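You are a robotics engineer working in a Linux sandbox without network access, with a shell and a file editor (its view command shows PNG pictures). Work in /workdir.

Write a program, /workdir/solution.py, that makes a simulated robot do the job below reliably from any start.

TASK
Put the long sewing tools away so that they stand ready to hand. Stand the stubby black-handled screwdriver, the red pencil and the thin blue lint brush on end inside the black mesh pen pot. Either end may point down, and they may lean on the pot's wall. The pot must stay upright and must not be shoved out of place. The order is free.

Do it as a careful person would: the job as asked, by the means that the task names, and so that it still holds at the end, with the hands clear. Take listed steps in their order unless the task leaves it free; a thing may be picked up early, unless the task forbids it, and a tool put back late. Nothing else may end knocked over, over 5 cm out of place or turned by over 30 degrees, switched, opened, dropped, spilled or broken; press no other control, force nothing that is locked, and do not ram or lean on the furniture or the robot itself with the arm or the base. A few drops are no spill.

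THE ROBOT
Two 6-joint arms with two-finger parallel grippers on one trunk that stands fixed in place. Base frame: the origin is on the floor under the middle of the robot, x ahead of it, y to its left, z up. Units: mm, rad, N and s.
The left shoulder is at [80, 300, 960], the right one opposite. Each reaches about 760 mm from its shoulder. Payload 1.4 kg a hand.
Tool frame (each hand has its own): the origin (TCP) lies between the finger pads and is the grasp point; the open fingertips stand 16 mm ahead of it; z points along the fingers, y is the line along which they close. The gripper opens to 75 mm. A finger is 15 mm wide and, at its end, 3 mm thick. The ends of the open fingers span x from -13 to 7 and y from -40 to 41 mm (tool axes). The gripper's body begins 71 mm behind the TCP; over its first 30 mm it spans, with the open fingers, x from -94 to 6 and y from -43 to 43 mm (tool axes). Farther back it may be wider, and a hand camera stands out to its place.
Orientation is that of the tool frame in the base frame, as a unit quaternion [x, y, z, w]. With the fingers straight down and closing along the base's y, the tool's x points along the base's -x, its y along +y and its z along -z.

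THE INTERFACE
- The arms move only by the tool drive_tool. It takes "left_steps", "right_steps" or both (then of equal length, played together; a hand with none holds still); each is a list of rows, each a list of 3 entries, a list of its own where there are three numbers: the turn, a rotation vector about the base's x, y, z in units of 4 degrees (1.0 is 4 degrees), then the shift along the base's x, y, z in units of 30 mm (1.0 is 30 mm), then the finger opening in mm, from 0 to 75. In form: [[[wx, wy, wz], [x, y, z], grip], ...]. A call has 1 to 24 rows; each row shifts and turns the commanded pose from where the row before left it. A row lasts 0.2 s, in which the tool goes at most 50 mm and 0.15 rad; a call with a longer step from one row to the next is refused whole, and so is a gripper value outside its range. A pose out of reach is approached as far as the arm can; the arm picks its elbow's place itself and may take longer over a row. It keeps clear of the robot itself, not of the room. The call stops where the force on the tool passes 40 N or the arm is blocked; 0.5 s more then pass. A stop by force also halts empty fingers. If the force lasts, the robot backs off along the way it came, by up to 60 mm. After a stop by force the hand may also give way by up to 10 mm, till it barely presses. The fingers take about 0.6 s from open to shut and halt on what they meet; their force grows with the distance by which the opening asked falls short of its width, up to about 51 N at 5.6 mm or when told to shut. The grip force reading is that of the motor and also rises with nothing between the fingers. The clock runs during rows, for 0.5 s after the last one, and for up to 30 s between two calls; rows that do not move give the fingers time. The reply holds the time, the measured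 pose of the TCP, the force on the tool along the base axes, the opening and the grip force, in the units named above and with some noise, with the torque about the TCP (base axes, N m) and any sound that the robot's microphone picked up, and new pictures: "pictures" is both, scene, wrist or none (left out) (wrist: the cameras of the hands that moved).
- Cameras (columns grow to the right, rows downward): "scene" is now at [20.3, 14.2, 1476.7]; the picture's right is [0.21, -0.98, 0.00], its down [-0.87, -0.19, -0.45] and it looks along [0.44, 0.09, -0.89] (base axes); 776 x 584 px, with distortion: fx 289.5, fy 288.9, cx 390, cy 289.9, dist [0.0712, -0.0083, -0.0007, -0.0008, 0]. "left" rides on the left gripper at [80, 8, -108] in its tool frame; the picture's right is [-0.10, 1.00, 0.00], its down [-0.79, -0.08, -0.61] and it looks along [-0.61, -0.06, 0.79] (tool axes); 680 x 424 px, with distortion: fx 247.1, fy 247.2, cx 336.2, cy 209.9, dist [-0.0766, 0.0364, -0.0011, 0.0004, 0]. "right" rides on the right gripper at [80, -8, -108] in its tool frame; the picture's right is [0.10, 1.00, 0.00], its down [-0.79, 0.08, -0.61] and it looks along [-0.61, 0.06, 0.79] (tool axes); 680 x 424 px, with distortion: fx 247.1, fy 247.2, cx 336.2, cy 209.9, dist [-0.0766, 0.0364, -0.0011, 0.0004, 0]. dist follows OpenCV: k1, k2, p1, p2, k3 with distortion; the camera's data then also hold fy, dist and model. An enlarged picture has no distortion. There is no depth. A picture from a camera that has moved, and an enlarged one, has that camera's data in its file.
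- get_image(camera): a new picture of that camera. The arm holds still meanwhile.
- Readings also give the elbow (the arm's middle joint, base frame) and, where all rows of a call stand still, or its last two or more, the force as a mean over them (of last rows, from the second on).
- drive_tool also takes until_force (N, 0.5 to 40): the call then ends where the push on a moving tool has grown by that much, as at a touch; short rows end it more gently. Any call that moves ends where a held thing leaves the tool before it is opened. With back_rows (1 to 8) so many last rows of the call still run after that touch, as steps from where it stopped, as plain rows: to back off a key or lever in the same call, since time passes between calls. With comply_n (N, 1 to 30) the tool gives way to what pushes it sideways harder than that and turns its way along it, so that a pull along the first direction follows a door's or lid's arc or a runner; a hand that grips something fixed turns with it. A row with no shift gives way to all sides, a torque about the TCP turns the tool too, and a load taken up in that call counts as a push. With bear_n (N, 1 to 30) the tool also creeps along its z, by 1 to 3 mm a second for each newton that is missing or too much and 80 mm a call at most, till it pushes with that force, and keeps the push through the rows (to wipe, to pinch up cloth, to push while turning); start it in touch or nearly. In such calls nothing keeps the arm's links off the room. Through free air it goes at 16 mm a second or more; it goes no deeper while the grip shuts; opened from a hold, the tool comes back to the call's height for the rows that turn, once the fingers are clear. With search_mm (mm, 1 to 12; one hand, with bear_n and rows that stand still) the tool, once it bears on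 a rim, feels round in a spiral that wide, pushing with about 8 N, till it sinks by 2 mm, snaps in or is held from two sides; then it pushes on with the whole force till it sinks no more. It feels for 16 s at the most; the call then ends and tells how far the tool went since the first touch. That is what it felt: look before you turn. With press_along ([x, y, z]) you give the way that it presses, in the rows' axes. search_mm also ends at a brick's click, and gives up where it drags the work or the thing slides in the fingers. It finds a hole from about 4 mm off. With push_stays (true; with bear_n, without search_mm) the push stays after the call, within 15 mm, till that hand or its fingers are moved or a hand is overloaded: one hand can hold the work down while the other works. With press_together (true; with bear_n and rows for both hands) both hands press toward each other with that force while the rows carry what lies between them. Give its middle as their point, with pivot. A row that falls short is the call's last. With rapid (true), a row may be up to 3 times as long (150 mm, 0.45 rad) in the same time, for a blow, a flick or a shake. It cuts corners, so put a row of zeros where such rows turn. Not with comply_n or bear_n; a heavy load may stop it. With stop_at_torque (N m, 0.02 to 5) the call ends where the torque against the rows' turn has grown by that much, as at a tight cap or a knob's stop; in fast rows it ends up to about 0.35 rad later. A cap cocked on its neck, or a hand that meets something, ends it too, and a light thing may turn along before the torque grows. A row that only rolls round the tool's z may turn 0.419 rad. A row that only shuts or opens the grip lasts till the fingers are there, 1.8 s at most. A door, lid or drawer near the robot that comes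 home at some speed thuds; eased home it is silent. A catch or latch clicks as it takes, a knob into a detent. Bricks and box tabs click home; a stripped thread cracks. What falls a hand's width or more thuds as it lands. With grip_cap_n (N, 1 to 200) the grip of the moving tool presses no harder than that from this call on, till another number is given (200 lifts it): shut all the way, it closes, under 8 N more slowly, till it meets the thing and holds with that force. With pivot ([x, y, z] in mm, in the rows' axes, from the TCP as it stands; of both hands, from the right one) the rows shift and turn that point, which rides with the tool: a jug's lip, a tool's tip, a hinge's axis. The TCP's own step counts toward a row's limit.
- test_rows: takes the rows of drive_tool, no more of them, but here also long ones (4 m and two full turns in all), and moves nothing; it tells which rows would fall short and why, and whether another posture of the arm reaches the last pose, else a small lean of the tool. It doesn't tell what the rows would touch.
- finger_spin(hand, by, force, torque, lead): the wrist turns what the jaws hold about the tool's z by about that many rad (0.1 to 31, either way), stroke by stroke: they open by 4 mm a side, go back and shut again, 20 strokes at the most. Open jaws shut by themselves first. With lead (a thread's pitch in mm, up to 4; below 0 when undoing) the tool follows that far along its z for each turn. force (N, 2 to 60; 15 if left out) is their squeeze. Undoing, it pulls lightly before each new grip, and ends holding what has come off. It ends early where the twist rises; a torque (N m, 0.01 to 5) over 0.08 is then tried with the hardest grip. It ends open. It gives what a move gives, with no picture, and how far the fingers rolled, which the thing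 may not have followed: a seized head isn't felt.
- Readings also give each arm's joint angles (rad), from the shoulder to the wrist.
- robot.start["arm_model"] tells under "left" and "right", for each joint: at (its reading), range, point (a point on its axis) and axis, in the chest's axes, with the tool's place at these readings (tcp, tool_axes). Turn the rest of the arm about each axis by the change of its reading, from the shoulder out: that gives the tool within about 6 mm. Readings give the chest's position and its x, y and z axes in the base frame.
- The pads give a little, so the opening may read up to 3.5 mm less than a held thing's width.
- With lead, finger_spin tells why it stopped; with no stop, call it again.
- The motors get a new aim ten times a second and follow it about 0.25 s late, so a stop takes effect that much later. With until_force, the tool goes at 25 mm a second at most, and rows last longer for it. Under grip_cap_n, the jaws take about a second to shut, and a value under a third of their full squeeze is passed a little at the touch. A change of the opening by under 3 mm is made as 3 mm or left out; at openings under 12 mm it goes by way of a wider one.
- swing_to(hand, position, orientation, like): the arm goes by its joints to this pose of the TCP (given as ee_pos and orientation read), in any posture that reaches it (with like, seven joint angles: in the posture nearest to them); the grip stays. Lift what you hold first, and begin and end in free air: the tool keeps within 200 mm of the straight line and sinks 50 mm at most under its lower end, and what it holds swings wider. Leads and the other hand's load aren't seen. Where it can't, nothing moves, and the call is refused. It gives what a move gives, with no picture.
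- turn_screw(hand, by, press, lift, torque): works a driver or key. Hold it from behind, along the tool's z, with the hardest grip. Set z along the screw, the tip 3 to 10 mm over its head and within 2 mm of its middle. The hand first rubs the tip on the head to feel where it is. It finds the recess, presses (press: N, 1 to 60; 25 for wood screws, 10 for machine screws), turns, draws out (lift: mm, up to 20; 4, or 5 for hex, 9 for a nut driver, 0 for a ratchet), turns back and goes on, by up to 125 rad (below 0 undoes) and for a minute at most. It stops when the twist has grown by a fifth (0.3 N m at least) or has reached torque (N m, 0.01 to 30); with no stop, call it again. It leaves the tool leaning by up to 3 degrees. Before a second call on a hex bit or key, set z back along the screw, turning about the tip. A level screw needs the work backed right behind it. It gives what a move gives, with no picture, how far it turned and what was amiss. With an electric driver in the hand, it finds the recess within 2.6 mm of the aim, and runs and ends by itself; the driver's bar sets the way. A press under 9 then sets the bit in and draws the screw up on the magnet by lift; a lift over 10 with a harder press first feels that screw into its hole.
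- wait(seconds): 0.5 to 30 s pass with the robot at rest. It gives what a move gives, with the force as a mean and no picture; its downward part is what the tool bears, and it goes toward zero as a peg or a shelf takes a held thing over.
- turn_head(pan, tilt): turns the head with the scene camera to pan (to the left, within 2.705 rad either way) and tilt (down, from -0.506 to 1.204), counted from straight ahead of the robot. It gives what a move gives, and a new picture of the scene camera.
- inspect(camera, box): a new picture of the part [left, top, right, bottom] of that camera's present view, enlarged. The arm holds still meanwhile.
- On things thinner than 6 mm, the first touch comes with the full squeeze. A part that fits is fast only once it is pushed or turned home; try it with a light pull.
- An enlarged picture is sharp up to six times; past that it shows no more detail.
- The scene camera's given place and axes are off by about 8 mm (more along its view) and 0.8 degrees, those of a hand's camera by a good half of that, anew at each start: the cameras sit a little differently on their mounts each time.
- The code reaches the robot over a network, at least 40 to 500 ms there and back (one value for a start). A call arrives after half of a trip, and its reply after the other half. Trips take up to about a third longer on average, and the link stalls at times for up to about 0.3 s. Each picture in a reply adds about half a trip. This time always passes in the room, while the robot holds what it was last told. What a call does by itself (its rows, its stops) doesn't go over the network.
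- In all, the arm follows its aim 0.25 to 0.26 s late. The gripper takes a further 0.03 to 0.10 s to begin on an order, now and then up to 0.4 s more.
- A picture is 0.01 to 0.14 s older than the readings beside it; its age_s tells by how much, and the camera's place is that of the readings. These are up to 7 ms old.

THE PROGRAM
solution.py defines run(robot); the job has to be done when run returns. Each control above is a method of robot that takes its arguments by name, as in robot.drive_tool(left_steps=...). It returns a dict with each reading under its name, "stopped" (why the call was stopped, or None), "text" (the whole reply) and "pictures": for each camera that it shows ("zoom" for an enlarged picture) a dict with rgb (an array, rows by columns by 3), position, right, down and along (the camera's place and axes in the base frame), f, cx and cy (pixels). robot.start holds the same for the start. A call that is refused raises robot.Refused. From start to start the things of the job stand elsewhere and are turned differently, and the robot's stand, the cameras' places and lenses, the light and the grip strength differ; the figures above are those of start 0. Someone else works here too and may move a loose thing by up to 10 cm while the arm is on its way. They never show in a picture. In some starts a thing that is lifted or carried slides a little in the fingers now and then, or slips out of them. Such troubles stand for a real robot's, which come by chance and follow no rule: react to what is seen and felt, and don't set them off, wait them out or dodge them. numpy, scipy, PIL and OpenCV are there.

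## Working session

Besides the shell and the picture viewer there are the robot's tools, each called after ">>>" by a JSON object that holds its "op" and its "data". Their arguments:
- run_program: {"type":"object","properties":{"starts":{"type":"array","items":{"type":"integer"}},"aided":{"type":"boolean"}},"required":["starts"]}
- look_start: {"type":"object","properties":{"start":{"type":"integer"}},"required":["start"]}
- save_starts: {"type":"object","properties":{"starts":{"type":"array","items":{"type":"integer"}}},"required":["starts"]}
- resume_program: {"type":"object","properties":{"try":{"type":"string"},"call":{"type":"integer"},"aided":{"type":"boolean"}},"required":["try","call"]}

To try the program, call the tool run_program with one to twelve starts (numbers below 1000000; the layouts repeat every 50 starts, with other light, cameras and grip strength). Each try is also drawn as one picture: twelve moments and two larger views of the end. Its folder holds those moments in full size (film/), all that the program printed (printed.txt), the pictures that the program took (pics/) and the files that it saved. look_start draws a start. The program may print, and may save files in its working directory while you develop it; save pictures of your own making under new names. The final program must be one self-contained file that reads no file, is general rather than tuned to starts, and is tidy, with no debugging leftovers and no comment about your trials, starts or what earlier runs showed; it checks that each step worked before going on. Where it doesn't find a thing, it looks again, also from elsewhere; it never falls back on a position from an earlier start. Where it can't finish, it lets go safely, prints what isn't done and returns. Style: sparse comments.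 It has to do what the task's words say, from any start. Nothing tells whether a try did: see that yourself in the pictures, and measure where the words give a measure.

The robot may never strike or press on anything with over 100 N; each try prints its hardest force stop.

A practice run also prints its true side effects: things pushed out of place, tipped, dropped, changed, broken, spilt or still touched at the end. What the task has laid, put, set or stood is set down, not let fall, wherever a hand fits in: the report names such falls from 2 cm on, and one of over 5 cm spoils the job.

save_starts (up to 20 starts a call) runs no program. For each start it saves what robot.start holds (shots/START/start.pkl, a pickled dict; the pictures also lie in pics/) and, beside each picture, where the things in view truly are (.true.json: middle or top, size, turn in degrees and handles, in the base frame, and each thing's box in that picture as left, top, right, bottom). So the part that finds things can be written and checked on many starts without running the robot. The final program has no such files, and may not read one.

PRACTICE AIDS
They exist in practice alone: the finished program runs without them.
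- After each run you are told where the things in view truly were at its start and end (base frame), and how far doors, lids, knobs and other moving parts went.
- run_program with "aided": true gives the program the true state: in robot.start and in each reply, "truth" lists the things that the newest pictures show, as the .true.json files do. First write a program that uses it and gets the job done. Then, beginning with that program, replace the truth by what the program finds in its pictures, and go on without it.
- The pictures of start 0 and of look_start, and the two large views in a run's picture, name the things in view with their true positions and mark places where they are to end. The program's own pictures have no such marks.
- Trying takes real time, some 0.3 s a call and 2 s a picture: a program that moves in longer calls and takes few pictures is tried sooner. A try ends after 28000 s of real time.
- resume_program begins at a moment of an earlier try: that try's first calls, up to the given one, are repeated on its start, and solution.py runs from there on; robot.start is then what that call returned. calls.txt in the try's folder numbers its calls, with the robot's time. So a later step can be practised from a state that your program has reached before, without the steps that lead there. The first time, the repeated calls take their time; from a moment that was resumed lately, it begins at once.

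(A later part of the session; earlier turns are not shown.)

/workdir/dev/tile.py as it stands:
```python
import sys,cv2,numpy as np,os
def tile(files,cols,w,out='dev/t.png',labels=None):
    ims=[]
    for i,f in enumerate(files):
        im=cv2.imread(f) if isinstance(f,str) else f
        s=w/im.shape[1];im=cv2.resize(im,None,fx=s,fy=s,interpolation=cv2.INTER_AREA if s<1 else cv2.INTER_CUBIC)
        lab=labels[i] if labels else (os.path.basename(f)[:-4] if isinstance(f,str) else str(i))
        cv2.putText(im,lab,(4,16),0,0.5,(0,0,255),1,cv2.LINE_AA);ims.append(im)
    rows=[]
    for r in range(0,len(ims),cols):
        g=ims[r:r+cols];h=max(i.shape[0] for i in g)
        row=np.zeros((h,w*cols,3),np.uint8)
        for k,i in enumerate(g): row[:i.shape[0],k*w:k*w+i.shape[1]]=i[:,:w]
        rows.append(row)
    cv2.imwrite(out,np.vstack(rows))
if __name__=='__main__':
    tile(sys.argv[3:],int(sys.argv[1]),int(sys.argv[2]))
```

```bash
cd /workdir && ls runs/010_start0 runs/010_start8 runs/010_start26 | head -80; cat runs/010_start0/printed.txt; cut -c1-220 runs/010_start0/trace.txt | head -150
```

```text
runs/010_start0:
calls.txt
film
film.png
log.pkl
pics
printed.txt
solution.py
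trace.txt
v00.jpg
v01.jpg
v02.jpg
v03.jpg
v04.jpg
v05.jpg
v06.jpg
v07.jpg
v08.jpg
v09.jpg
v10.jpg
v11.jpg
v12.jpg
v13.jpg
v14.jpg
v15.jpg
v16.jpg
v17.jpg
v18.jpg
v19.jpg
v20.jpg
v21.jpg
v22.jpg
v23.jpg
v24.jpg
v25.jpg
v26.jpg
v27.jpg
v28.jpg
v29.jpg
v30.jpg
v31.jpg
v32.jpg
v33.jpg
v34.jpg
v35.jpg
v36.jpg
v37.jpg
v38.jpg
v39.jpg
v40.jpg
v41.jpg
v42.jpg
v43.jpg
v44.jpg
v45.jpg
v46.jpg
v47.jpg
v48.jpg
v49.jpg
v50.jpg
v51.jpg
v52.jpg
v53.jpg
v54.jpg
v55.jpg
v56.jpg
v57.jpg
v58.jpg
v59.jpg
v60.jpg
v61.jpg
v62.jpg
v63.jpg
v64.jpg
v65.jpg
v66.jpg
v67.jpg
v68.jpg
v69.jpg
v70.jpg
Trying again: the screwdriver may have been moved
Trying again: stopped in row 3 (right hand): the force on the tool passed its limit at 40 N (the readings are from after the stop); the commanded pose is now the measured one
Trying again: the lint brush left the fingers
Trying again: the lint brush may have been moved
Trying again: the lint brush is not between the fingers
Trying again: the lint brush is not between the fingers
Trying again: the lint brush is not between the fingers
Trying again: the lint brush is not between the fingers
Trying again: the lint brush is not between the fingers
Trying again: the lint brush is not between the fingers
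Trying again: the lint brush is not between the fingers
Trying again: the lint brush is not between the fingers
Trying again: the lint brush is not between the fingers
Trying again: the lint brush is not between the fingers
Not done: the lint brush is not seen to stand in the pot.
[5] find_lying v1 lint brush [640.1 -65.6 783.6] yaw -88 tilt 90 score 28.6 q 0.48 0.84  true [643.0, -74.0, 784.0] yaw -87.0 tilt 0
[5] find_lying v1 pencil [680.9 242.4 783.6] yaw -100 tilt 90 score 89.7 q 0.82 1.00  true [679.0, 232.0, 784.0] yaw -98.0 tilt 0
[5] find_lying v2 screwdriver [ 486.1 -160.2  789.2] yaw 153 tilt 76 score 42.3 q 0.82 1.00  true [485.0, -168.0, 796.0] yaw 155.0 tilt 0
[5] find_lying v2 lint brush [640.  -64.4 783.6] yaw -88 tilt 90 score 39.2 q 0.54 1.00  true [643.0, -74.0, 784.0] yaw -87.0 tilt 0
[5] SHIFT screwdriver right s-27 w1 p-12 l0 ([520.0, -280.0], 75, np.float64(0.2), 102)
[7] mount v3 [ 2.2 -0.5 -2.7] 0.50
[7] find_lying v3 screwdriver [ 536.3 -106.1  797.5] yaw 161 tilt 86 score 25.9 q 0.58 1.00  true [531.0, -112.0, 796.0] yaw 164.0 tilt 0
[7] SETBACK the screwdriver may have been moved
[10] find_lying v4 lint brush [640.2 -65.6 783.6] yaw -88 tilt 90 score 29.1 q 0.49 0.84  true [643.0, -74.0, 784.0] yaw -87.0 tilt 0
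[10] find_lying v4 pencil [680.9 242.4 783.6] yaw -100 tilt 90 score 89.9 q 0.82 1.00  true [679.0, 232.0, 784.0] yaw -98.0 tilt 0
[10] find_lying v5 screwdriver [ 533.1 -103.4  789.2] yaw 162 tilt 76 score 41.1 q 0.81 1.00  true [531.0, -112.0, 796.0] yaw 164.0 tilt 0
[10] find_lying v5 lint brush [640.  -64.4 783.6] yaw -88 tilt 90 score 38.0 q 0.52 1.00  true [643.0, -74.0, 784.0] yaw -87.0 tilt 0
[10] SHIFT screwdriver right s-27 w1 p-30 l0 ([500.0, -220.0], 90, np.float64(0.2), 53)
[12] mount v6 [ 3.  -0.5 -2.9] 0.48
[12] find_lying v6 screwdriver [538.2 -99.8 795. ] yaw 160 tilt 76 score 29.6 q 0.68 1.00  true [531.0, -112.0, 796.0] yaw 164.0 tilt 0
[21] lower True at [ 565.1 -107.   787. ] off [2.3 1.6] to 755.00 tips 786.73 F 5.70
[22] fit_lying v7 screwdriver [ 534.7 -102.8  796. ] yaw 161 tilt 76 score 17.2 q 0.53 1.00 moved [-3.5 -3.  -0. ] [-0.1  0.   0.5] 
[24] grip 0.00 -> 34.30
[25] picked [27.7 -0.  -6.1] -17 plan [22.9  0.  -8.8] offset [4.8 2.7] w 34.30
[39] lower True at [ 500.6 -227.5  780.7] off [ 0.6 -0.5] to 755.00 tips 780.30 F 2.90
[40] grip 54.00 -> 54.20
[44] find_lying v8 lint brush [645.  -63.5 783.6] yaw -90 tilt 90 score 27.5 q 0.47 0.84  true [643.0, -74.0, 784.0] yaw -87.0 tilt 0
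[44] find_lying v8 pencil [685.7 244.5 783.6] yaw -99 tilt 90 score 89.2 q 0.82 1.00  true [679.0, 232.0, 784.0] yaw -98.0 tilt 0
[44] find_lying v9 screwdriver [ 496.8 -184.7  792.9] yaw 95 tilt 83 score 21.0 q 0.46 1.00  true [500.0, -197.0, 796.0] yaw 94.0 tilt 22
[44] find_lying v9 lint brush [644.9 -62.7 783.6] yaw -88 tilt 90 score 37.0 q 0.51 1.00  true [643.0, -74.0, 784.0] yaw -87.0 tilt 0
[44] POT GRASP screwdriver right s-32 w1 p30 l0 room 0.28 gap 150.55
[46] mount v10 [ 3.2 -0.5 -3. ] 0.42
[46] find_lying v10 screwdriver [ 501.8 -198.9  796.2] yaw 94 tilt 87 score 45.4 q 0.81 1.00  true [500.0, -197.0, 796.0] yaw 94.0 tilt 22
[55] lower True at [ 503.4 -230.2  786. ] off [-0.9  0.5] to 755.00 tips 786.01 F 4.40
[56] fit_lying v11 screwdriver [ 499.7 -201.7  797.6] yaw 93 tilt 80 score 39.9 q 0.76 1.00 moved [-2.1 -2.8 -3.5] [-6.6 -0.6 -1.6] 
[58] grip 0.00 -> 34.90
[59] picked [24.   0.  24.6] 40 plan [30.2  0.  20.7] offset [  9.4 -11.7] w 34.90
[62] find_pot v12 [587.9  30.1 780. ] 0.58
[63] find_pot v13 [586.9  63.8 793.1] 0.22
[63] entry yaw 40 slant 50 spot [7.7 6.4 4. ] end [59.7  0.  55.1] down [-0. -0. -1.]
[66] STOPPED stopped in row 3 (right hand): the force on the tool passed its limit at 40 N (the readings are from after the stop); the commanded pose is now the me
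[66] SETBACK stopped in row 3 (right hand): the force on the tool passed its limit at 40 N (the readings are from after the stop); the commanded pose is now the measured one
[76] lower True at [ 545.  -346.2  794.2] off [1.  1.5] to 755.00 tips 794.19 F 3.70
[77] grip 54.00 -> 53.70
[81] find_lying v14 lint brush [651.6 -35.6 783.6] yaw 89 tilt 90 score 24.5 q 0.46 0.78  true [643.0, -74.0, 784.0] yaw -87.0 tilt 0
[81] find_lying v14 pencil [690.3 229.9 783.6] yaw -99 tilt 90 score 89.0 q 0.82 1.00  true [679.0, 232.0, 784.0] yaw -98.0 tilt 0
[81] find_lying v15 screwdriver [ 558.7 -311.6  795.9] yaw 64 tilt 89 score 23.6 q 0.49 1.00  true [561.0, -314.0, 796.0] yaw 59.0 tilt 22
[81] find_lying v15 lint brush [649.6 -75.9 783.6] yaw -88 tilt 90 score 40.5 q 0.55 1.00  true [643.0, -74.0, 784.0] yaw -87.0 tilt 0
[81] POT GRASP screwdriver right s-32 w1 p25 l0 room 0.30 gap 228.41
[83] mount v16 [ 2.8 -0.5 -2.2] 0.42
[83] find_lying v16 screwdriver [ 564.8 -321.2  800.8] yaw 60 tilt 89 score 46.8 q 0.83 1.00  true [561.0, -314.0, 796.0] yaw 59.0 tilt 22
[86] reach err [-0.7 -1.  -2.9]
[94] lower True at [ 549.1 -348.1  789. ] off [0.3 0.7] to 755.00 tips 789.00 F 5.50
[95] fit_lying v17 screwdriver [ 560.9 -321.9  801.2] yaw 59 tilt 82 score 42.4 q 0.78 1.00 moved [-3.9 -0.7 -3.8] [-6.3  3.6 -1.3] 
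[97] grip 0.00 -> 34.70
[98] picked [26.3 -0.  18.7] 34 plan [30.5  0.  17.7] offset [ 13.5 -20.2] w 34.70
[101] find_pot v18 [591.   21.1 780. ] 0.58
[102] find_pot v19 [577.4  46.7 802.6] 0.24
[102] entry yaw 55 slant 56 spot [5.7 8.2 4. ] end [65.3  0.  44.9] down [-0. -0. -1.]
[106] find_pot v20 [591.3  21.  780. ] 0.59
[106] carried v20 score 26.92 offset [0.2 1.5] slide -2.18 pivot 7.61 tip moved [-5.  -5.9  2.6] true [586.0, 42.0, 946.0] yaw -123.0 tilt 76 mine [596.1  29.  943.9]
[106] entry yaw 55 slant 56 spot [-0.7 -0.9  4. ] end [68.2  0.  35.9] down [-0. -0. -1.]
[106] line_up bias [-14.1  24.2  22.6] w 34.70
[115] lower False at [575.9  44.6 867.8] off [-0.6  0.3] to 868.58 tips 930.38 F -0.40
[116] find_pot v21 [572.9  42.8 798.7] 0.30
[126] lower False at [572.6  41.4 816.4] off [ 0.4 -0.5] to 818.68 tips 879.18 F 0.70
[132] lower True at [577.2  45.4 806.6] off [5.  3.6] to 802.68 tips 869.54 F 2.70
[133] grip 42.70 -> 42.70
[139] find_pot v24 [590.7  27.3 780. ] 0.53
[139] find_standing v24 screwdriver [584.6  23.  830.9] yaw 35 tilt 20 score 0.6 q 0.10 0.68  true [571.0, 33.0, 827.0] yaw 32.0 tilt 106
[139] find_lying v22 lint brush [654.4 -87.5 783.6] yaw -87 tilt 90 score 22.7 q 0.52 0.61  true [643.0, -74.0, 784.0] yaw -87.0 tilt 0
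[139] find_lying v22 pencil [694.4 221.6 783.6] yaw -99 tilt 90 score 89.1 q 0.82 1.00  true [679.0, 232.0, 784.0] yaw -98.0 tilt 0
[139] find_lying v23 lint brush [653.9 -84.4 783.6] yaw -89 tilt 90 score 38.8 q 0.53 1.00  true [643.0, -74.0, 784.0] yaw -87.0 tilt 0
[139] SHIFT lint brush right s20 w-1 p18 l-28 ([500.0, -280.0], -75, np.float64(0.06), 27)
[142] mount v25 [ 2.6 -0.5 -2. ] 0.45
[142] find_lying v25 lint brush [654.1 -67.7 787.2] yaw -89 tilt 90 score 62.7 q 0.77 1.00  true [643.0, -74.0, 784.0] yaw -87.0 tilt 0
[154] lower True at [661.4 -85.7 798.3] off [7.  1.9] to 757.90 tips 794.46 F 3.30
[155] fit_lying v26 lint brush [644.3 -71.6 798.1] yaw -89 tilt 90 score 38.1 q 0.66 0.75 moved [-9.8 -4.   0. ] [ 0.   0.  -0.3] 
[158] reach err [ 6.1  1.  24.7]
[168] lower True at [644.2 -91.6 796.7] off [-0.3  0.1] to 757.90 tips 793.24 F 3.70
[169] fit_lying v27 lint brush [622.4 -72.4 796.8] yaw -95 tilt 90 score 50.2 q 0.74 0.84 moved [-21.9  -0.8   0. ] [ 0.   0.  -5.4] 
[171] reach err [-0.  -1.6 -2.3]
[181] lower True at [622.9 -91.  797.4] off [2.1 1.4] to 757.90 tips 793.59 F 4.50
[182] fit_lying v28 lint brush [606.7 -74.6 797.2] yaw -99 tilt 90 score 41.3 q 0.67 0.78 moved [-15.7  -2.1   0. ] [ 0.  0. -4.] 
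[185] reach err [-2.4 -0.6  1. ]
[195] lower True at [605.7 -92.5 796.8] off [2.1 1.9] to 757.90 tips 793.21 F 5.60
[196] fit_lying v29 lint brush [591.4 -75.9 796.8] yaw -106 tilt 90 score 41.0 q 0.67 0.79 moved [-15.3  -1.3   0. ] [ 0.   0.  -7.4] 
[198] grip 0.00 -> 0.00
[199] SETBACK the lint brush left the fingers
[204] find_pot v32 [591.   44.1 780. ] 0.53
[204] find_standing v32 screwdriver [584.8  39.7 830.9] yaw 35 tilt 20 score 0.6 q 0.10 0.68  true [571.0, 33.0, 827.0] yaw 32.0 tilt 106
[204] find_lying v30 lint brush [602.6 -74.9 783.6] yaw -105 tilt 90 score 26.1 q 0.48 0.77  true [591.0, -80.0, 784.0] yaw -104.0 tilt 0
[204] find_lying v30 pencil [694.7 238.7 783.6] yaw -99 tilt 90 score 89.2 q 0.82 1.00  true [679.0, 232.0, 784.0] yaw -98.0 tilt 0
[204] find_lying v31 lint brush [602.5 -74.  783.6] yaw -105 tilt 90 score 38.4 q 0.53 1.00  true [591.0, -80.0, 784.0] yaw -104.0 tilt 0
[204] SHIFT lint brush right s20 w1 p-36 l4 ([500.0, -340.0], -90, np.float64(0.05), 46)
[207] mount v33 [ 3.4 -0.3 -9.6] 0.34
[207] find_lying v33 lint brush [598.4 -49.7 780.9] yaw -103 tilt 90 score 23.7 q 0.63 1.00  true [591.0, -80.0, 784.0] yaw -104.0 tilt 0
[207] SETBACK the lint brush may have been moved
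[212] find_pot v36 [590.9  44.1 780. ] 0.53
[212] find_standing v36 screwdriver [584.8  39.7 830.9] yaw 35 tilt 20 score 0.6 q 0.10 0.68  true [571.0, 33.0, 827.0] yaw 32.0 tilt 106
[212] find_lying v34 lint brush [602.6 -75.1 783.6] yaw -105 tilt 90 score 25.4 q 0.48 0.77  true [591.0, -80.0, 784.0] yaw -104.0 tilt 0
[212] find_lying v34 pencil [694.7 238.6 783.6] yaw -99 tilt 90 score 89.5 q 0.82 1.00  true [679.0, 232.0, 784.0] yaw -98.0 tilt 0
[212] find_lying v35 lint brush [602.5 -74.  783.6] yaw -105 tilt 90 score 38.2 q 0.53 1.00  true [591.0, -80.0, 784.0] yaw -104.0 tilt 0
[212] SHIFT lint brush right s20 w1 p-36 l8 ([500.0, -240.0], -75, np.float64(0.09), 48)
[215] mount v37 [ 1.  -1.2  0.1] 0.34
[215] find_lying v37 lint brush [594.5 -54.8 780.3] yaw -104 tilt 90 score 31.0 q 0.70 1.00  true [591.0, -80.0, 784.0] yaw -104.0 tilt 0
[218] reach err [2.1 1.4 5.5]
[229] lower True at [589.6 -73.6 790.5] off [0.  0.6] to 756.64 tips 788.43 F 4.50
[230] fit_lying v38 lint brush [575.7  -8.3 792. ] yaw -89 tilt 90 score 0.0 q 0.00 0.00 moved [-18.8  46.5   0. ] [ 0.   0.  15.2] 
[230] SETBACK the lint brush is not between the fingers
[231] grip 30.90 -> 30.90
[236] find_pot v40 [583.3  63.  780. ] 0.33
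[237] find_pot v41 [583.1  63.2 780. ] 0.53
[237] find_standing v41 screwdriver [576.9  58.9 830.9] yaw 35 tilt 20 score 0.6 q 0.10 0.68  true [571.0, 33.0, 827.0] yaw 32.0 tilt 106
[237] find_lying v39 lint brush [594.7 -54.7 783.6] yaw -105 tilt 90 score 26.5 q 0.46 0.85  true [591.0, -80.0, 784.0] yaw -104.0 tilt 0
[237] find_lying v39 pencil [686.5 257.3 783.6] yaw -99 tilt 90 score 89.5 q 0.82 1.00  true [679.0, 232.0, 784.0] yaw -98.0 tilt 0
[237] find_lying v40 lint brush [594.6 -55.  783.6] yaw -105 tilt 90 score 37.1 q 0.52 1.00  true [591.0, -80.0, 784.0] yaw -104.0 tilt 0
[237] SHIFT lint brush right s5 w1 p-36 l8 ([500.0, -240.0], -75, np.float64(0.09), 31)
[240] mount v42 [ 0.9 -1.   0. ] 0.34
[240] find_lying v42 lint brush [595.3 -54.3 779.8] yaw -104 tilt 90 score 30.5 q 0.71 1.00  true [591.0, -80.0, 784.0] yaw -104.0 tilt 0
[243] reach err [-1.3 -0.6 -2.2]
[252] lower True at [594.  -59.3 790.9] off [-0.1 -0.2] to 756.64 tips 788.89 F 4.40
[253] fit_lying v43 lint brush [590.3 -80.1 792.5] yaw -105 tilt 90 score 3.5 q 0.28 1.00 moved [ -5.1 -25.8   0. ] [ 0.   0.  -0.8] 
[253] SETBACK the lint brush is not between the fingers
[254] grip 30.90 -> 30.90
[259] find_pot v45 [583.8  63.5 780. ] 0.32
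[260] find_pot v46 [583.7  64.  780. ] 0.53
[260] find_standing v46 screwdriver [577.5  59.6 830.9] yaw 35 tilt 20 score 0.6 q 0.10 0.68  true [571.0, 33.0, 827.0] yaw 32.0 tilt 106
[260] find_lying v44 lint brush [595.5 -54.5 783.6] yaw -105 tilt 90 score 27.0 q 0.46 0.85  true [591.0, -80.0, 784.0] yaw -104.0 tilt 0
[260] find_lying v44 pencil [687.3 258.  783.6] yaw -99 tilt 90 score 89.0 q 0.82 1.00  true [679.0, 232.0, 784.0] yaw -98.0 tilt 0
[260] find_lying v45 lint brush [595.1 -54.8 783.6] yaw -106 tilt 90 score 37.3 q 0.52 1.00  true [591.0, -80.0, 784.0] yaw -104.0 tilt 0
[260] SHIFT lint brush right s5 w1 p-36 l4 ([500.0, -240.0], -75, np.float64(0.03), 32)
[263] mount v47 [ 0.9 -1.   0.2] 0.34
[263] find_lying v47 lint brush [595.5 -55.6 781.8] yaw -104 tilt 90 score 29.9 q 0.69 1.00  true [591.0, -80.0, 784.0] yaw -104.0 tilt 0
[272] lower True at [595.4 -60.1 789.5] off [1.1 0.4] to 755.90 tips 788.39 F 4.80
[273] fit_lying v48 lint brush [589.6 -77.5 792. ] yaw -103 tilt 90 score 1.9 q 0.23 1.00 moved [ -5.9 -22.    0. ] [0.  0.  0.8] 
[273] SETBACK the lint brush is not between the fingers
[274] grip 31.10 -> 31.10
[279] find_pot v50 [584.2  62.8 780. ] 0.31
[280] find_pot v51 [584.1  63.2 780. ] 0.53
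[280] find_standing v51 screwdriver [577.9  58.9 830.9] yaw 35 tilt 20 score 0.6 q 0.10 0.68  true [571.0, 33.0, 827.0] yaw 32.0 tilt 106
[280] find_lying v49 lint brush [595.8 -54.8 783.6] yaw -105 tilt 90 score 27.0 q 0.46 0.85  true [591.0, -80.0, 784.0] yaw -104.0 tilt 0
[280] find_lying v49 pencil [687.7 257.2 783.6] yaw -99 tilt 90 score 88.7 q 0.82 1.00  true [679.0, 232.0, 784.0] yaw -98.0 tilt 0
[280] find_lying v50 lint brush [595.7 -54.6 783.6] yaw -105 tilt 90 score 39.2 q 0.54 1.00  true [591.0, -80.0, 784.0] yaw -104.0 tilt 0
[280] SHIFT lint brush right s5 w1 p-36 l12 ([500.0, -240.0], -75, np.float64(0.14), 32)
[283] mount v52 [ 0.6 -1.2  0.4] 0.33
[283] find_lying v52 lint brush [594.4 -55.2 780.7] yaw -104 tilt 90 score 31.6 q 0.71 1.00  true [591.0, -80.0, 784.0] yaw -104.0 tilt 0
[291] lower True at [592.7 -59.1 792.5] off [-0.5  1. ] to 757.21 tips 789.81 F 4.80
[292] fit_lying v53 lint brush [587.5 -78.2 793.4] yaw -103 tilt 90 score 3.5 q 0.27 1.00 moved [ -6.9 -23.    0. ] [0.  0.  0.8] 
[292] SETBACK the lint brush is not between the fingers
[293] grip 32.10 -> 32.10
[298] find_pot v55 [583.1  62.3 780. ] 0.33
[299] find_pot v56 [582.8  62.6 780. ] 0.53
[299] find_standing v56 screwdriver [576.6  58.3 830.9] yaw 35 tilt 20 score 0.6 q 0.10 0.68  true [571.0, 33.0, 827.0] yaw 32.0 tilt 106
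[299] find_lying v54 lint brush [594.5 -55.9 783.6] yaw -105 tilt 90 score 27.3 q 0.47 0.85  true [591.0, -80.0, 784.0] yaw -104.0 tilt 0
```

```bash
cd /workdir && R=runs/010_start0; python3 dev/tile.py 3 660 $R/v25.jpg $R/v26.jpg $R/v27.jpg $R/v33.jpg $R/v37.jpg $R/v38.jpg $R/v42.jpg $R/v43.jpg $R/v48.jpg; cat dev/rv.py dev/calls.py
```

```text
import pickle,sys,os
src=open('/workdir/dev/core.py').read()+'\n'+open('/workdir/dev/hook.py').read()
exec(src)
from tile import tile
_C={}
def load(run,i):
    if run not in _C: _C[run]=pickle.load(open(f'/workdir/runs/{run}/log.pkl','rb'))
    L=_C[run];d=L['views'][i];pic={**d['pic'],'rgb':cv2.imdecode(d['pic']['rgb'],1)}
    _S['truth']=d['truth'];v=View(pic,d['distance']);v.camera=Pose(*d['camera']);v.id=i
    name,k=[(c[1],c[2]) for c in L['calls'] if c[0]==d['n']][0]
    if name=='get_image':
        s=k['camera'];r=[c[3] for c in L['calls'] if c[0]<=d['n'] and s+'_ee_pos' in c[3]][-1]
        v.hand=Pose(np.array(r[s+'_ee_pos']),Rotation.from_quat(r[s+'_orientation']).as_matrix());v.opening=r[s+'_width'];v.hide_hand(v.hand,v.opening)
    return v
def show(cols,w,crop=None):
    print('\n'.join(t[:200] for t in _T));tile([v.im for v in _V if not getattr(v,'skip',0)],cols,w,labels=[str(v.id) for v in _V if not getattr(v,'skip',0)])
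import pickle,sys,numpy as np
np.set_printoptions(precision=2,suppress=True,linewidth=200)
L=pickle.load(open(f'/workdir/runs/{sys.argv[1]}/log.pkl','rb'))['calls'];a,b=int(sys.argv[2]),int(sys.argv[3])
for n,name,k,r in L:
    if a<=n<=b:
        s=[x for x in('left','right') if x+'_steps' in k]
        if not s: print(n,name,k);continue
        s=s[0];rows=k[s+'_steps']
        print(n,s[0],len(rows),'d',np.round(np.sum([x[1] for x in rows],0)*30,1),'r',np.round(np.sum([x[0] for x in rows],0)*4,1),'t',r['t'],'p',r[s+'_ee_pos'],'F',r[s+'_ft_force'],'w',r[s+'_width'],'q',r[s+'_joint angles'],'STOP' if r['stopped'] else '')
```

View /workdir/dev/t.png

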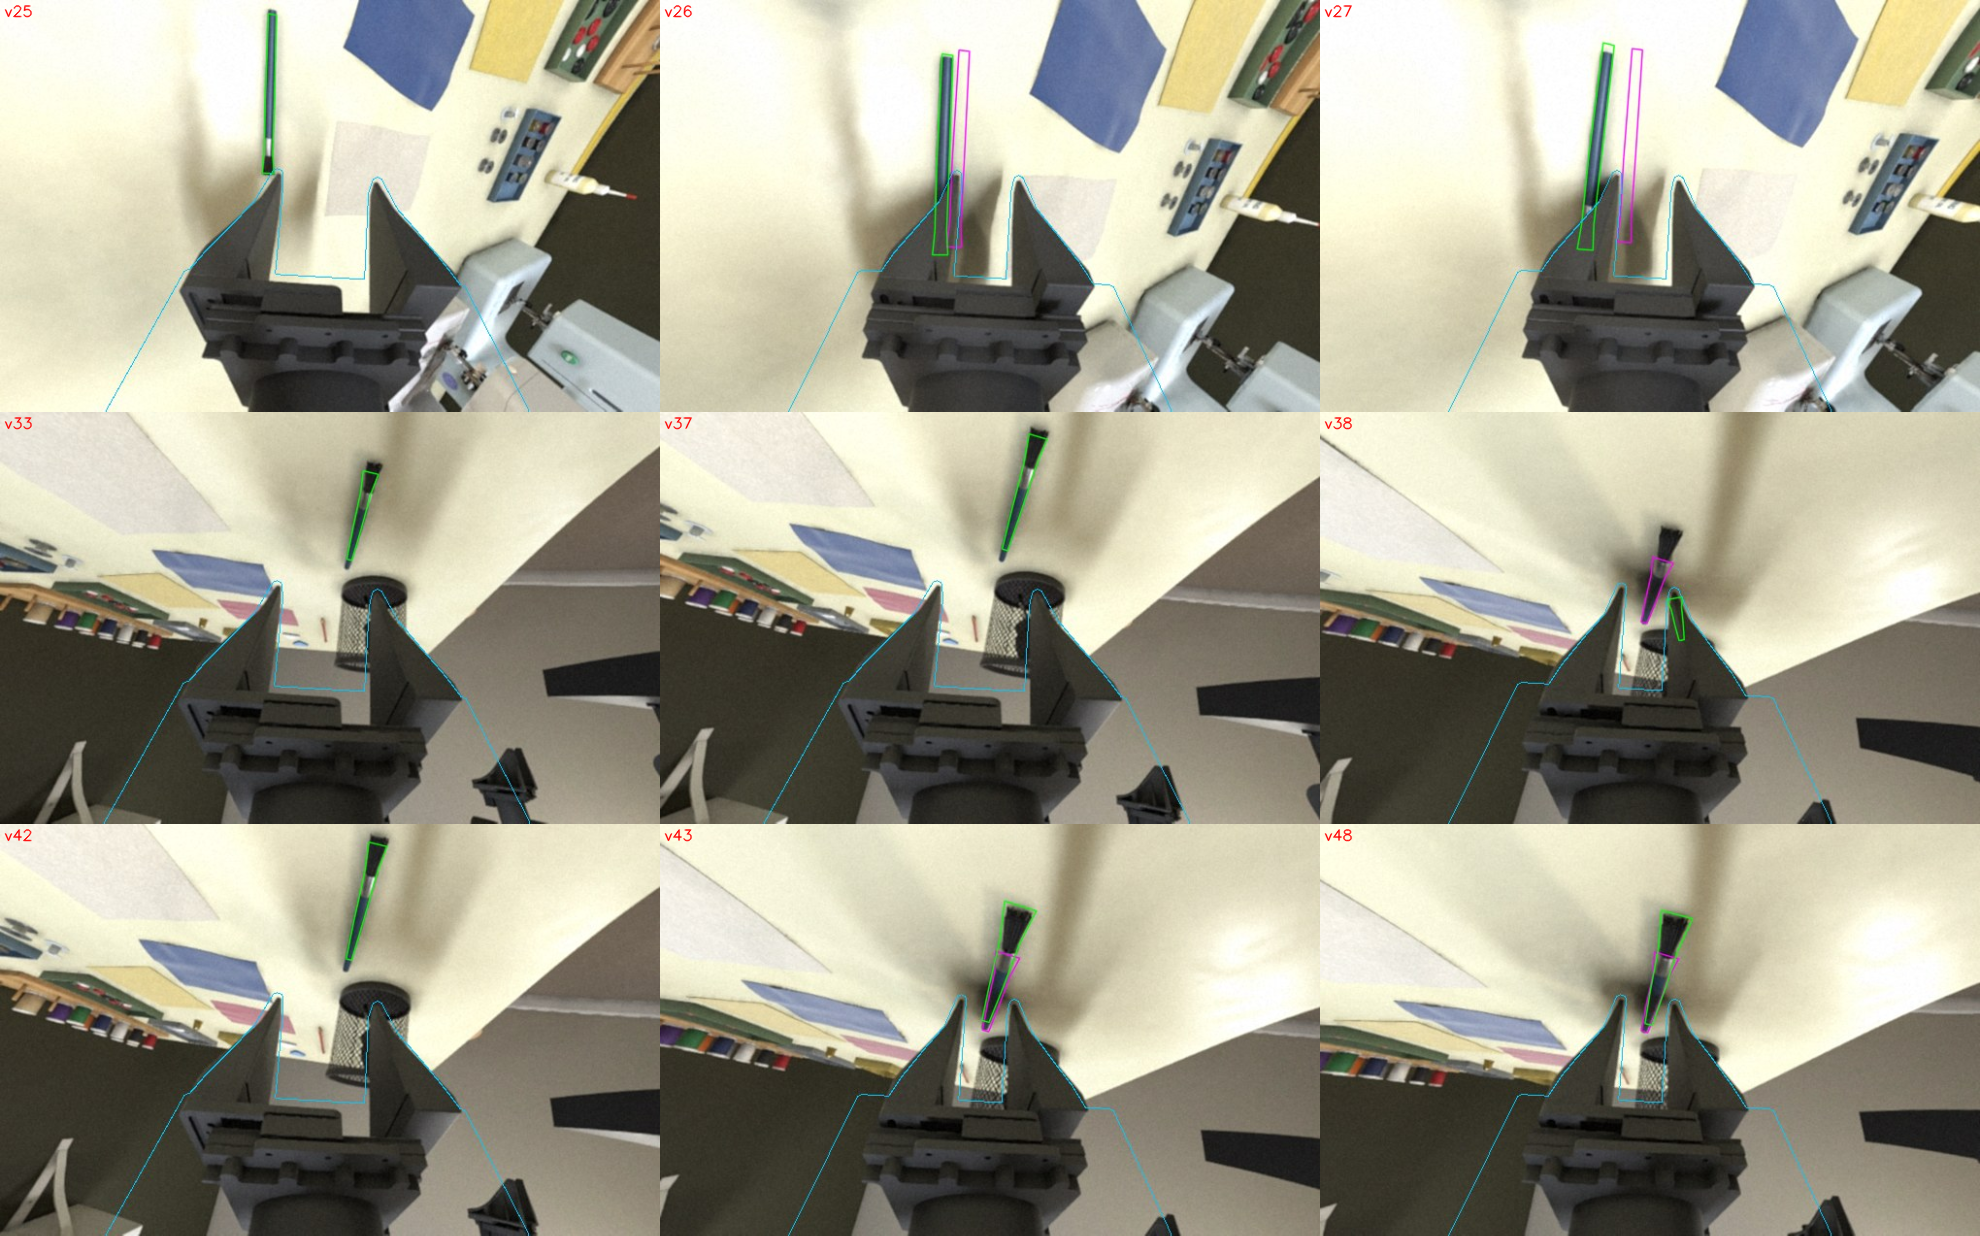

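```bash
cd /workdir && for s in 8 26; do ls runs/010_start$s; ls runs/010_start$s/pics | wc -l; cat runs/010_start$s/printed.txt; tail -5 runs/010_start$s/calls.txt | cut -c1-200; done; free -m
```

```text
calls.txt
film
film.png
pics
printed.txt
solution.py
146
Trying again: the lint brush is not where it was
Trying again: the lint brush is not where it was
Trying again: the lint brush is not where it was
Trying again: the lint brush is not between the fingers
Trying again: the lint brush is not where it was
Trying again: the lint brush is not between the fingers
Trying again: the lint brush is not between the fingers
Trying again: the lint brush is not where it was
Trying again: the lint brush is not between the fingers
Trying again: the lint brush is not where it was
Trying again: the lint brush is not between the fingers
Trying again: the lint brush is not where it was
Trying again: the pencil is not between the fingers
218 379.1 s drive_tool
219 384.4 s drive_tool
220 384.6 s inspect
221 385.0 s inspect
222 387.3 s inspect
calls.txt
film
film.png
pics
printed.txt
solution.py
198
Trying again: the lint brush is not between the fingers
Trying again: the lint brush is not between the fingers
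Trying again: the lint brush is not between the fingers
Trying again: the lint brush is not between the fingers
Trying again: the lint brush is not between the fingers
Trying again: the lint brush is not between the fingers
Trying again: the lint brush is not between the fingers
Trying again: the lint brush is not between the fingers
Trying again: the lint brush is not between the fingers
Trying again: the lint brush is not between the fingers
Trying again: the lint brush is not between the fingers
Trying again: the lint brush is not between the fingers
465 762.0 s inspect
466 762.7 s inspect
467 766.3 s inspect
468 776.1 s drive_tool
469 776.5 s get_image
               total        used        free      shared  buff/cache   available
Mem:            3984         340        3481          13         383        3644
Swap:              0           0           0
```

```bash
cd /workdir && uniq -c runs/010_start2/printed.txt | cut -c1-200; grep -v "find_lying v.*true" runs/010_start2/trace.txt | cut -c1-200 | head -120
```

```text
      2 Trying again: the pot is out of this hand's reach
      1 Trying again: the pencil is not between the fingers
      2 Trying again: the pencil may have been moved
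      1 Trying again: the pencil is not between the fingers
      1 Trying again: the pencil may have been moved
      1 Trying again: the pot does not stay in its place
     29 Trying again: row 1 steps farther than a row can; nothing moved
      1 Not done: the pencil is not seen to stand in the pot.
[5] POT GRASP screwdriver right s-32 w1 p25 l16 room 0.14 gap 92.11
[8] mount v3 [-2.3 -1.   7.4] 0.38
[21] lower True at [480.1 -42.3 786.6] off [ 0.5 -0.9] to 762.44 tips 778.60 F 4.50
[22] fit_lying v4 screwdriver [495.4 -71.3 790. ] yaw -68 tilt 80 score 41.2 q 0.77 1.00 moved [ 3.6 -0.8  0.5] [-0.9 -0.2 -0.9] 
[24] grip 0.00 -> 35.80
[25] picked [29.  -0.  27.1] 35 plan [30.5  0.  17.7] offset [ 3.7 14.6] w 35.80
[25] SETBACK the pot is out of this hand's reach
[37] lower True at [480.7 -41.1 789.3] off [1.1 0.4] to 755.00 tips 788.87 F 4.30
[38] grip 54.00 -> 53.80
[43] SHIFT screwdriver left s-27 w-1 p-30 l0 ([520.0, 80.0], -90, np.float64(0.23), 89)
[47] mount v7 [-5.  -1.   5.5] 0.51
[56] lower True at [472.5 -63.6 788. ] off [ 0.1 -0.1] to 755.00 tips 787.82 F 5.30
[57] fit_lying v8 screwdriver [486.8 -82.3 808. ] yaw -60 tilt 83 score 10.6 q 0.52 1.00 moved [ 0.6  3.5 -3.5] [ 6.   3.4 -1.3] 
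[59] grip 0.00 -> 34.90
[60] picked [-24.3   0.   12.7] 157 plan [-23.9   0.   18.2] offset [6.  5.4] w 34.90
[72] lower True at [520.3 107.  786.8] off [ 0.3 -0. ] to 755.00 tips 786.55 F 4.20
[73] grip 54.00 -> 54.00
[79] POT GRASP screwdriver left s-32 w1 p30 l0 room 0.28 gap 84.47
[82] mount v11 [-4.7 -0.9  4.1] 0.49
[96] lower True at [519.6 114.4 789.3] off [0.1 0.4] to 755.00 tips 788.76 F 6.40
[97] fit_lying v12 screwdriver [520.7  87.4 802.2] yaw -84 tilt 84 score 38.7 q 0.73 1.00 moved [-1.8  5.3 -2.9] [5.5 0.5 0.9] 
[109] lower True at [517.6 119.2 789. ] off [0.3 0.1] to 755.00 tips 788.42 F 6.00
[110] fit_lying v13 screwdriver [520.4  87.9 802.3] yaw -83 tilt 85 score 39.1 q 0.74 1.00 moved [-0.3  0.5  0.4] [-0.7 -0.2  1.3] 
[112] grip 0.00 -> 35.60
[113] picked [29.3 -0.  22.2] 35 plan [30.2  0.  20.7] offset [ 6.5 18.1] w 35.60
[113] SETBACK the pot is out of this hand's reach
[123] lower True at [532.5 250.3 788.6] off [ 0.8 -0.6] to 755.00 tips 788.47 F 4.00
[124] grip 54.00 -> 53.60
[129] POT GRASP screwdriver left s-32 w1 p25 l0 room 0.32 gap 92.08
[132] mount v16 [-4.8 -0.9  4.2] 0.48
[133] reach err [ 2.1 -1.7 -1.1]
[141] lower True at [533.4 243.6 788.4] off [-1.1 -1. ] to 755.00 tips 788.29 F 5.70
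[142] fit_lying v17 screwdriver [542.7 217.3 800.4] yaw -71 tilt 82 score 42.7 q 0.79 1.00 moved [-1.8  3.1 -3.8] [6.8 2.3 0.3] 
[144] grip 0.00 -> 35.50
[145] picked [25.7 -0.  19.2] 34 plan [30.5  0.  17.7] offset [ 6.3 23.6] w 35.50
[148] find_pot v18 [639.   21.6 780. ] 0.65
[149] find_pot v19 [647.4   4.1 789.9] 0.20
[149] entry yaw -40 slant 56 spot [ 7.7 -6.4  4. ] end [64.6 -0.  45.6] down [-0. -0. -1.]
[152] reach err [ 1.1 -0.3 -6.5]
[153] find_pot v20 [638.9  21.6 780. ] 0.66
[153] carried v20 score 29.66 offset [ -1.1 -10. ] slide 10.33 pivot 6.02 tip moved [ -7.6  -4.5 -10.1] true [646.0, 9.0, 926.0] yaw 134.0 tilt 75 mine [644.    7.2 926.1]
[153] entry yaw -40 slant 62 spot [ 7.7 -6.4  4. ] end [77.7  0.  44.2] down [-0. -0. -1.]
[153] line_up bias [ 9.6 -7.5  9.9] w 35.50
[157] reach err [ 3.2 -1.4 21.5]
[167] lower False at [656.7   8.  855.7] off [0.5 0.3] to 855.92 tips 932.27 F 1.80
[168] find_pot v21 [641.5  17.7 793.2] 0.37
[174] lower False at [650.6  10.6 813.2] off [ 1.4 -0.7] to 813.20 tips 889.78 F 0.30
[178] lower False at [649.8  11.2 796.5] off [ 0.6 -0.1] to 797.20 tips 873.08 F 0.30
[179] grip 43.50 -> 43.40
[186] find_pot v24 [642.4  15.2 780. ] 0.57
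[186] find_standing v24 screwdriver [636.1  20.8 831.2] yaw -42 tilt 21 score 0.4 q 0.03 0.72  true [645.0, 15.0, 818.0] yaw -50.0 tilt 117
[186] SHIFT lint brush right s5 w-1 p6 l-16 ([520.0, -280.0], -75, np.float64(0.09), 154)
[188] mount v25 [-3.3 -1.1  8.2] 0.47
[203] lower True at [ 637.3 -274.9  789.8] off [5.5 0.8] to 757.63 tips 785.77 F 4.40
[204] fit_lying v26 lint brush [ 630.3 -269.9  789.4] yaw -98 tilt 90 score 38.6 q 0.68 0.80 moved [-2.1  0.8  0. ] [ 0.   0.  -0.4] 
[216] lower True at [ 635.3 -274.4  790.5] off [5.7 0.5] to 757.63 tips 786.59 F 4.90
[217] fit_lying v27 lint brush [ 627.  -265.7  790.2] yaw -98 tilt 90 score 39.6 q 0.76 0.71 moved [-3.3  4.2  0. ] [0.  0.  0.4] 
[219] reach err [-0.3 -0.6 -2.9]
[230] lower True at [ 632.2 -270.2  790.7] off [5.9 0.4] to 757.63 tips 786.73 F 3.90
[231] fit_lying v28 lint brush [ 622.3 -263.8  790.3] yaw -99 tilt 90 score 39.0 q 0.86 0.60 moved [-4.7  1.9  0. ] [ 0.   0.  -0.8] 
[247] lower True at [ 621.9 -268.7  782.7] off [0.4 0. ] to 757.63 tips 778.73 F 5.00
[248] fit_lying v29 lint brush [ 625.1 -260.6  782.3] yaw -98 tilt 90 score 58.5 q 0.76 1.00 moved [2.8 3.2 0. ] [0.  0.  0.6] 
[250] grip 0.00 -> 6.10
[251] picked [ 6.4  0.  14.8] -173 plan [ 3.7  0.  12.9] offset [15.8 21.6] w 6.10
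[255] reach err [-2.3 -0.2 -1.5]
[267] lower True at [ 521.9 -281.9  782.3] off [0.6 2.9] to 755.00 tips 781.89 F 4.90
[268] grip 28.00 -> 28.10
[273] find_pot v32 [652.   13.1 780. ] 0.58
[273] find_standing v32 screwdriver [645.7  18.8 831.2] yaw -42 tilt 21 score 0.4 q 0.03 0.72  true [645.0, 15.0, 818.0] yaw -50.0 tilt 117
[273] POT GRASP lint brush right s-45 w1 p25 l0 room 0.24 gap 107.94
[276] mount v33 [-2.6 -1.1  7.3] 0.45
[277] reach err [2.2 1.1 1. ]
[288] lower True at [ 504.2 -232.5  777.6] off [ 0.4 -0.7] to 755.00 tips 777.39 F 4.50
[289] fit_lying v34 lint brush [ 517.9 -275.8  781. ] yaw -75 tilt 90 score 72.6 q 0.90 0.97 moved [ 2.2 -0.6  0. ] [ 0.   0.  -0.4] 
[290] grip 0.00 -> 6.10
[291] picked [37.7 -0.  32.6] 27 plan [38.3  0.  31.8] offset [ 7.4 21.8] w 6.10
[293] find_pot v35 [643.6  13.4 780. ] 0.56
[294] find_pot v36 [639.3  21.8 776.7] 0.25
[294] entry yaw 45 slant 63 spot [  0. -20.   4.] end [90.3  0.  59.2] down [-0. -0. -1.]
[297] reach err [-0.4  0.2 -4.6]
[298] find_pot v37 [643.5  13.4 780. ] 0.54
[298] carried v37 score 45.96 offset [-0.8 13.3] slide 1.74 pivot 0.99 tip moved [-2.  12.  -1.7] true [638.0, 7.0, 946.0] yaw -2.0 tilt 89 mine [642.    6.5 948.6]
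[298] entry yaw 45 slant 64 spot [  0. -20.   4.] end [92.6  0.  58.4] down [-0. -0. -1.]
[298] line_up bias [-3.4 -4.9 -3.3] w 6.10
[309] lower False at [641.1 -11.1 841. ] off [1.  0.4] to 842.67 tips 937.36 F 1.90
[317] lower False at [640.5 -11.6 794. ] off [ 0.4 -0.1] to 796.67 tips 890.34 F 0.50
[322] lower True at [644.7  -9.9 782.4] off [4.5 1.6] to 774.67 tips 878.63 F 3.20
[323] grip 20.10 -> 20.20
[329] find_pot v40 [643.4  13.  780. ] 0.56
[329] find_standing v40 screwdriver [637.2  18.  831. ] yaw -39 tilt 21 score 0.4 q 0.01 0.70  true [645.0, 15.0, 818.0] yaw -51.0 tilt 117
[329] find_standing v40 lint brush None 6.88
[333] find_pot v44 [642.8  14.4 780. ] 0.56
[333] find_standing v44 screwdriver [635.8  19.4 831.3] yaw -36 tilt 22 score 0.4 q 0.03 0.70  true [645.0, 15.0, 818.0] yaw -51.0 tilt 117
[333] find_standing v44 lint brush None 6.61
[335] find_pot v45 [651.8  -8.  796.6] 0.30
[335] find_standing v45 screwdriver None 0.12
[335] find_standing v45 lint brush None -2.70
[335] find_lying v45 screwdriver None 0.00
[335] find_lying v45 lint brush None 0.00
[335] find_lying v45 pencil None 0.00
[338] find_pot v46 [636.1  29.4 773.7] 0.35
[338] find_standing v46 screwdriver [628.   28.8 824.8] yaw 4 tilt 21 score 0.4 q 0.08 0.65  true [645.0, 15.0, 818.0] yaw -51.0 tilt 117
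[338] find_standing v46 lint brush None -0.49
[338] find_lying v46 screwdriver None 0.00
[338] find_lying v46 lint brush None 0.00
[338] find_lying v46 pencil None 0.00
[343] find_pot v49 [642.8  14.4 780. ] 0.56
[343] find_standing v49 screwdriver [635.9  19.4 831.3] yaw -36 tilt 22 score 0.4 q 0.03 0.70  true [645.0, 15.0, 818.0] yaw -51.0 tilt 117
[343] find_standing v49 lint brush None 6.79
[347] find_pot v53 [642.8  14.4 780. ] 0.56
[347] find_standing v53 screwdriver [635.8  19.4 831.3] yaw -36 tilt 22 score 0.4 q 0.03 0.70  true [645.0, 15.0, 818.0] yaw -51.0 tilt 117
[347] find_standing v53 lint brush None 6.72
[349] find_pot v54 [650.5  -7.2 795.9] 0.30
[349] find_standing v54 screwdriver None 0.12
[349] find_standing v54 lint brush None -2.39
[349] find_lying v54 screwdriver None 0.00
[349] find_lying v54 lint brush None 0.00
[349] find_lying v54 pencil None 0.00
[352] find_pot v55 [636.4  28.4 774.6] 0.35
[352] find_standing v55 screwdriver [628.3  27.7 825.7] yaw 4 tilt 21 score 0.4 q 0.07 0.64  true [645.0, 15.0, 818.0] yaw -51.0 tilt 117
```

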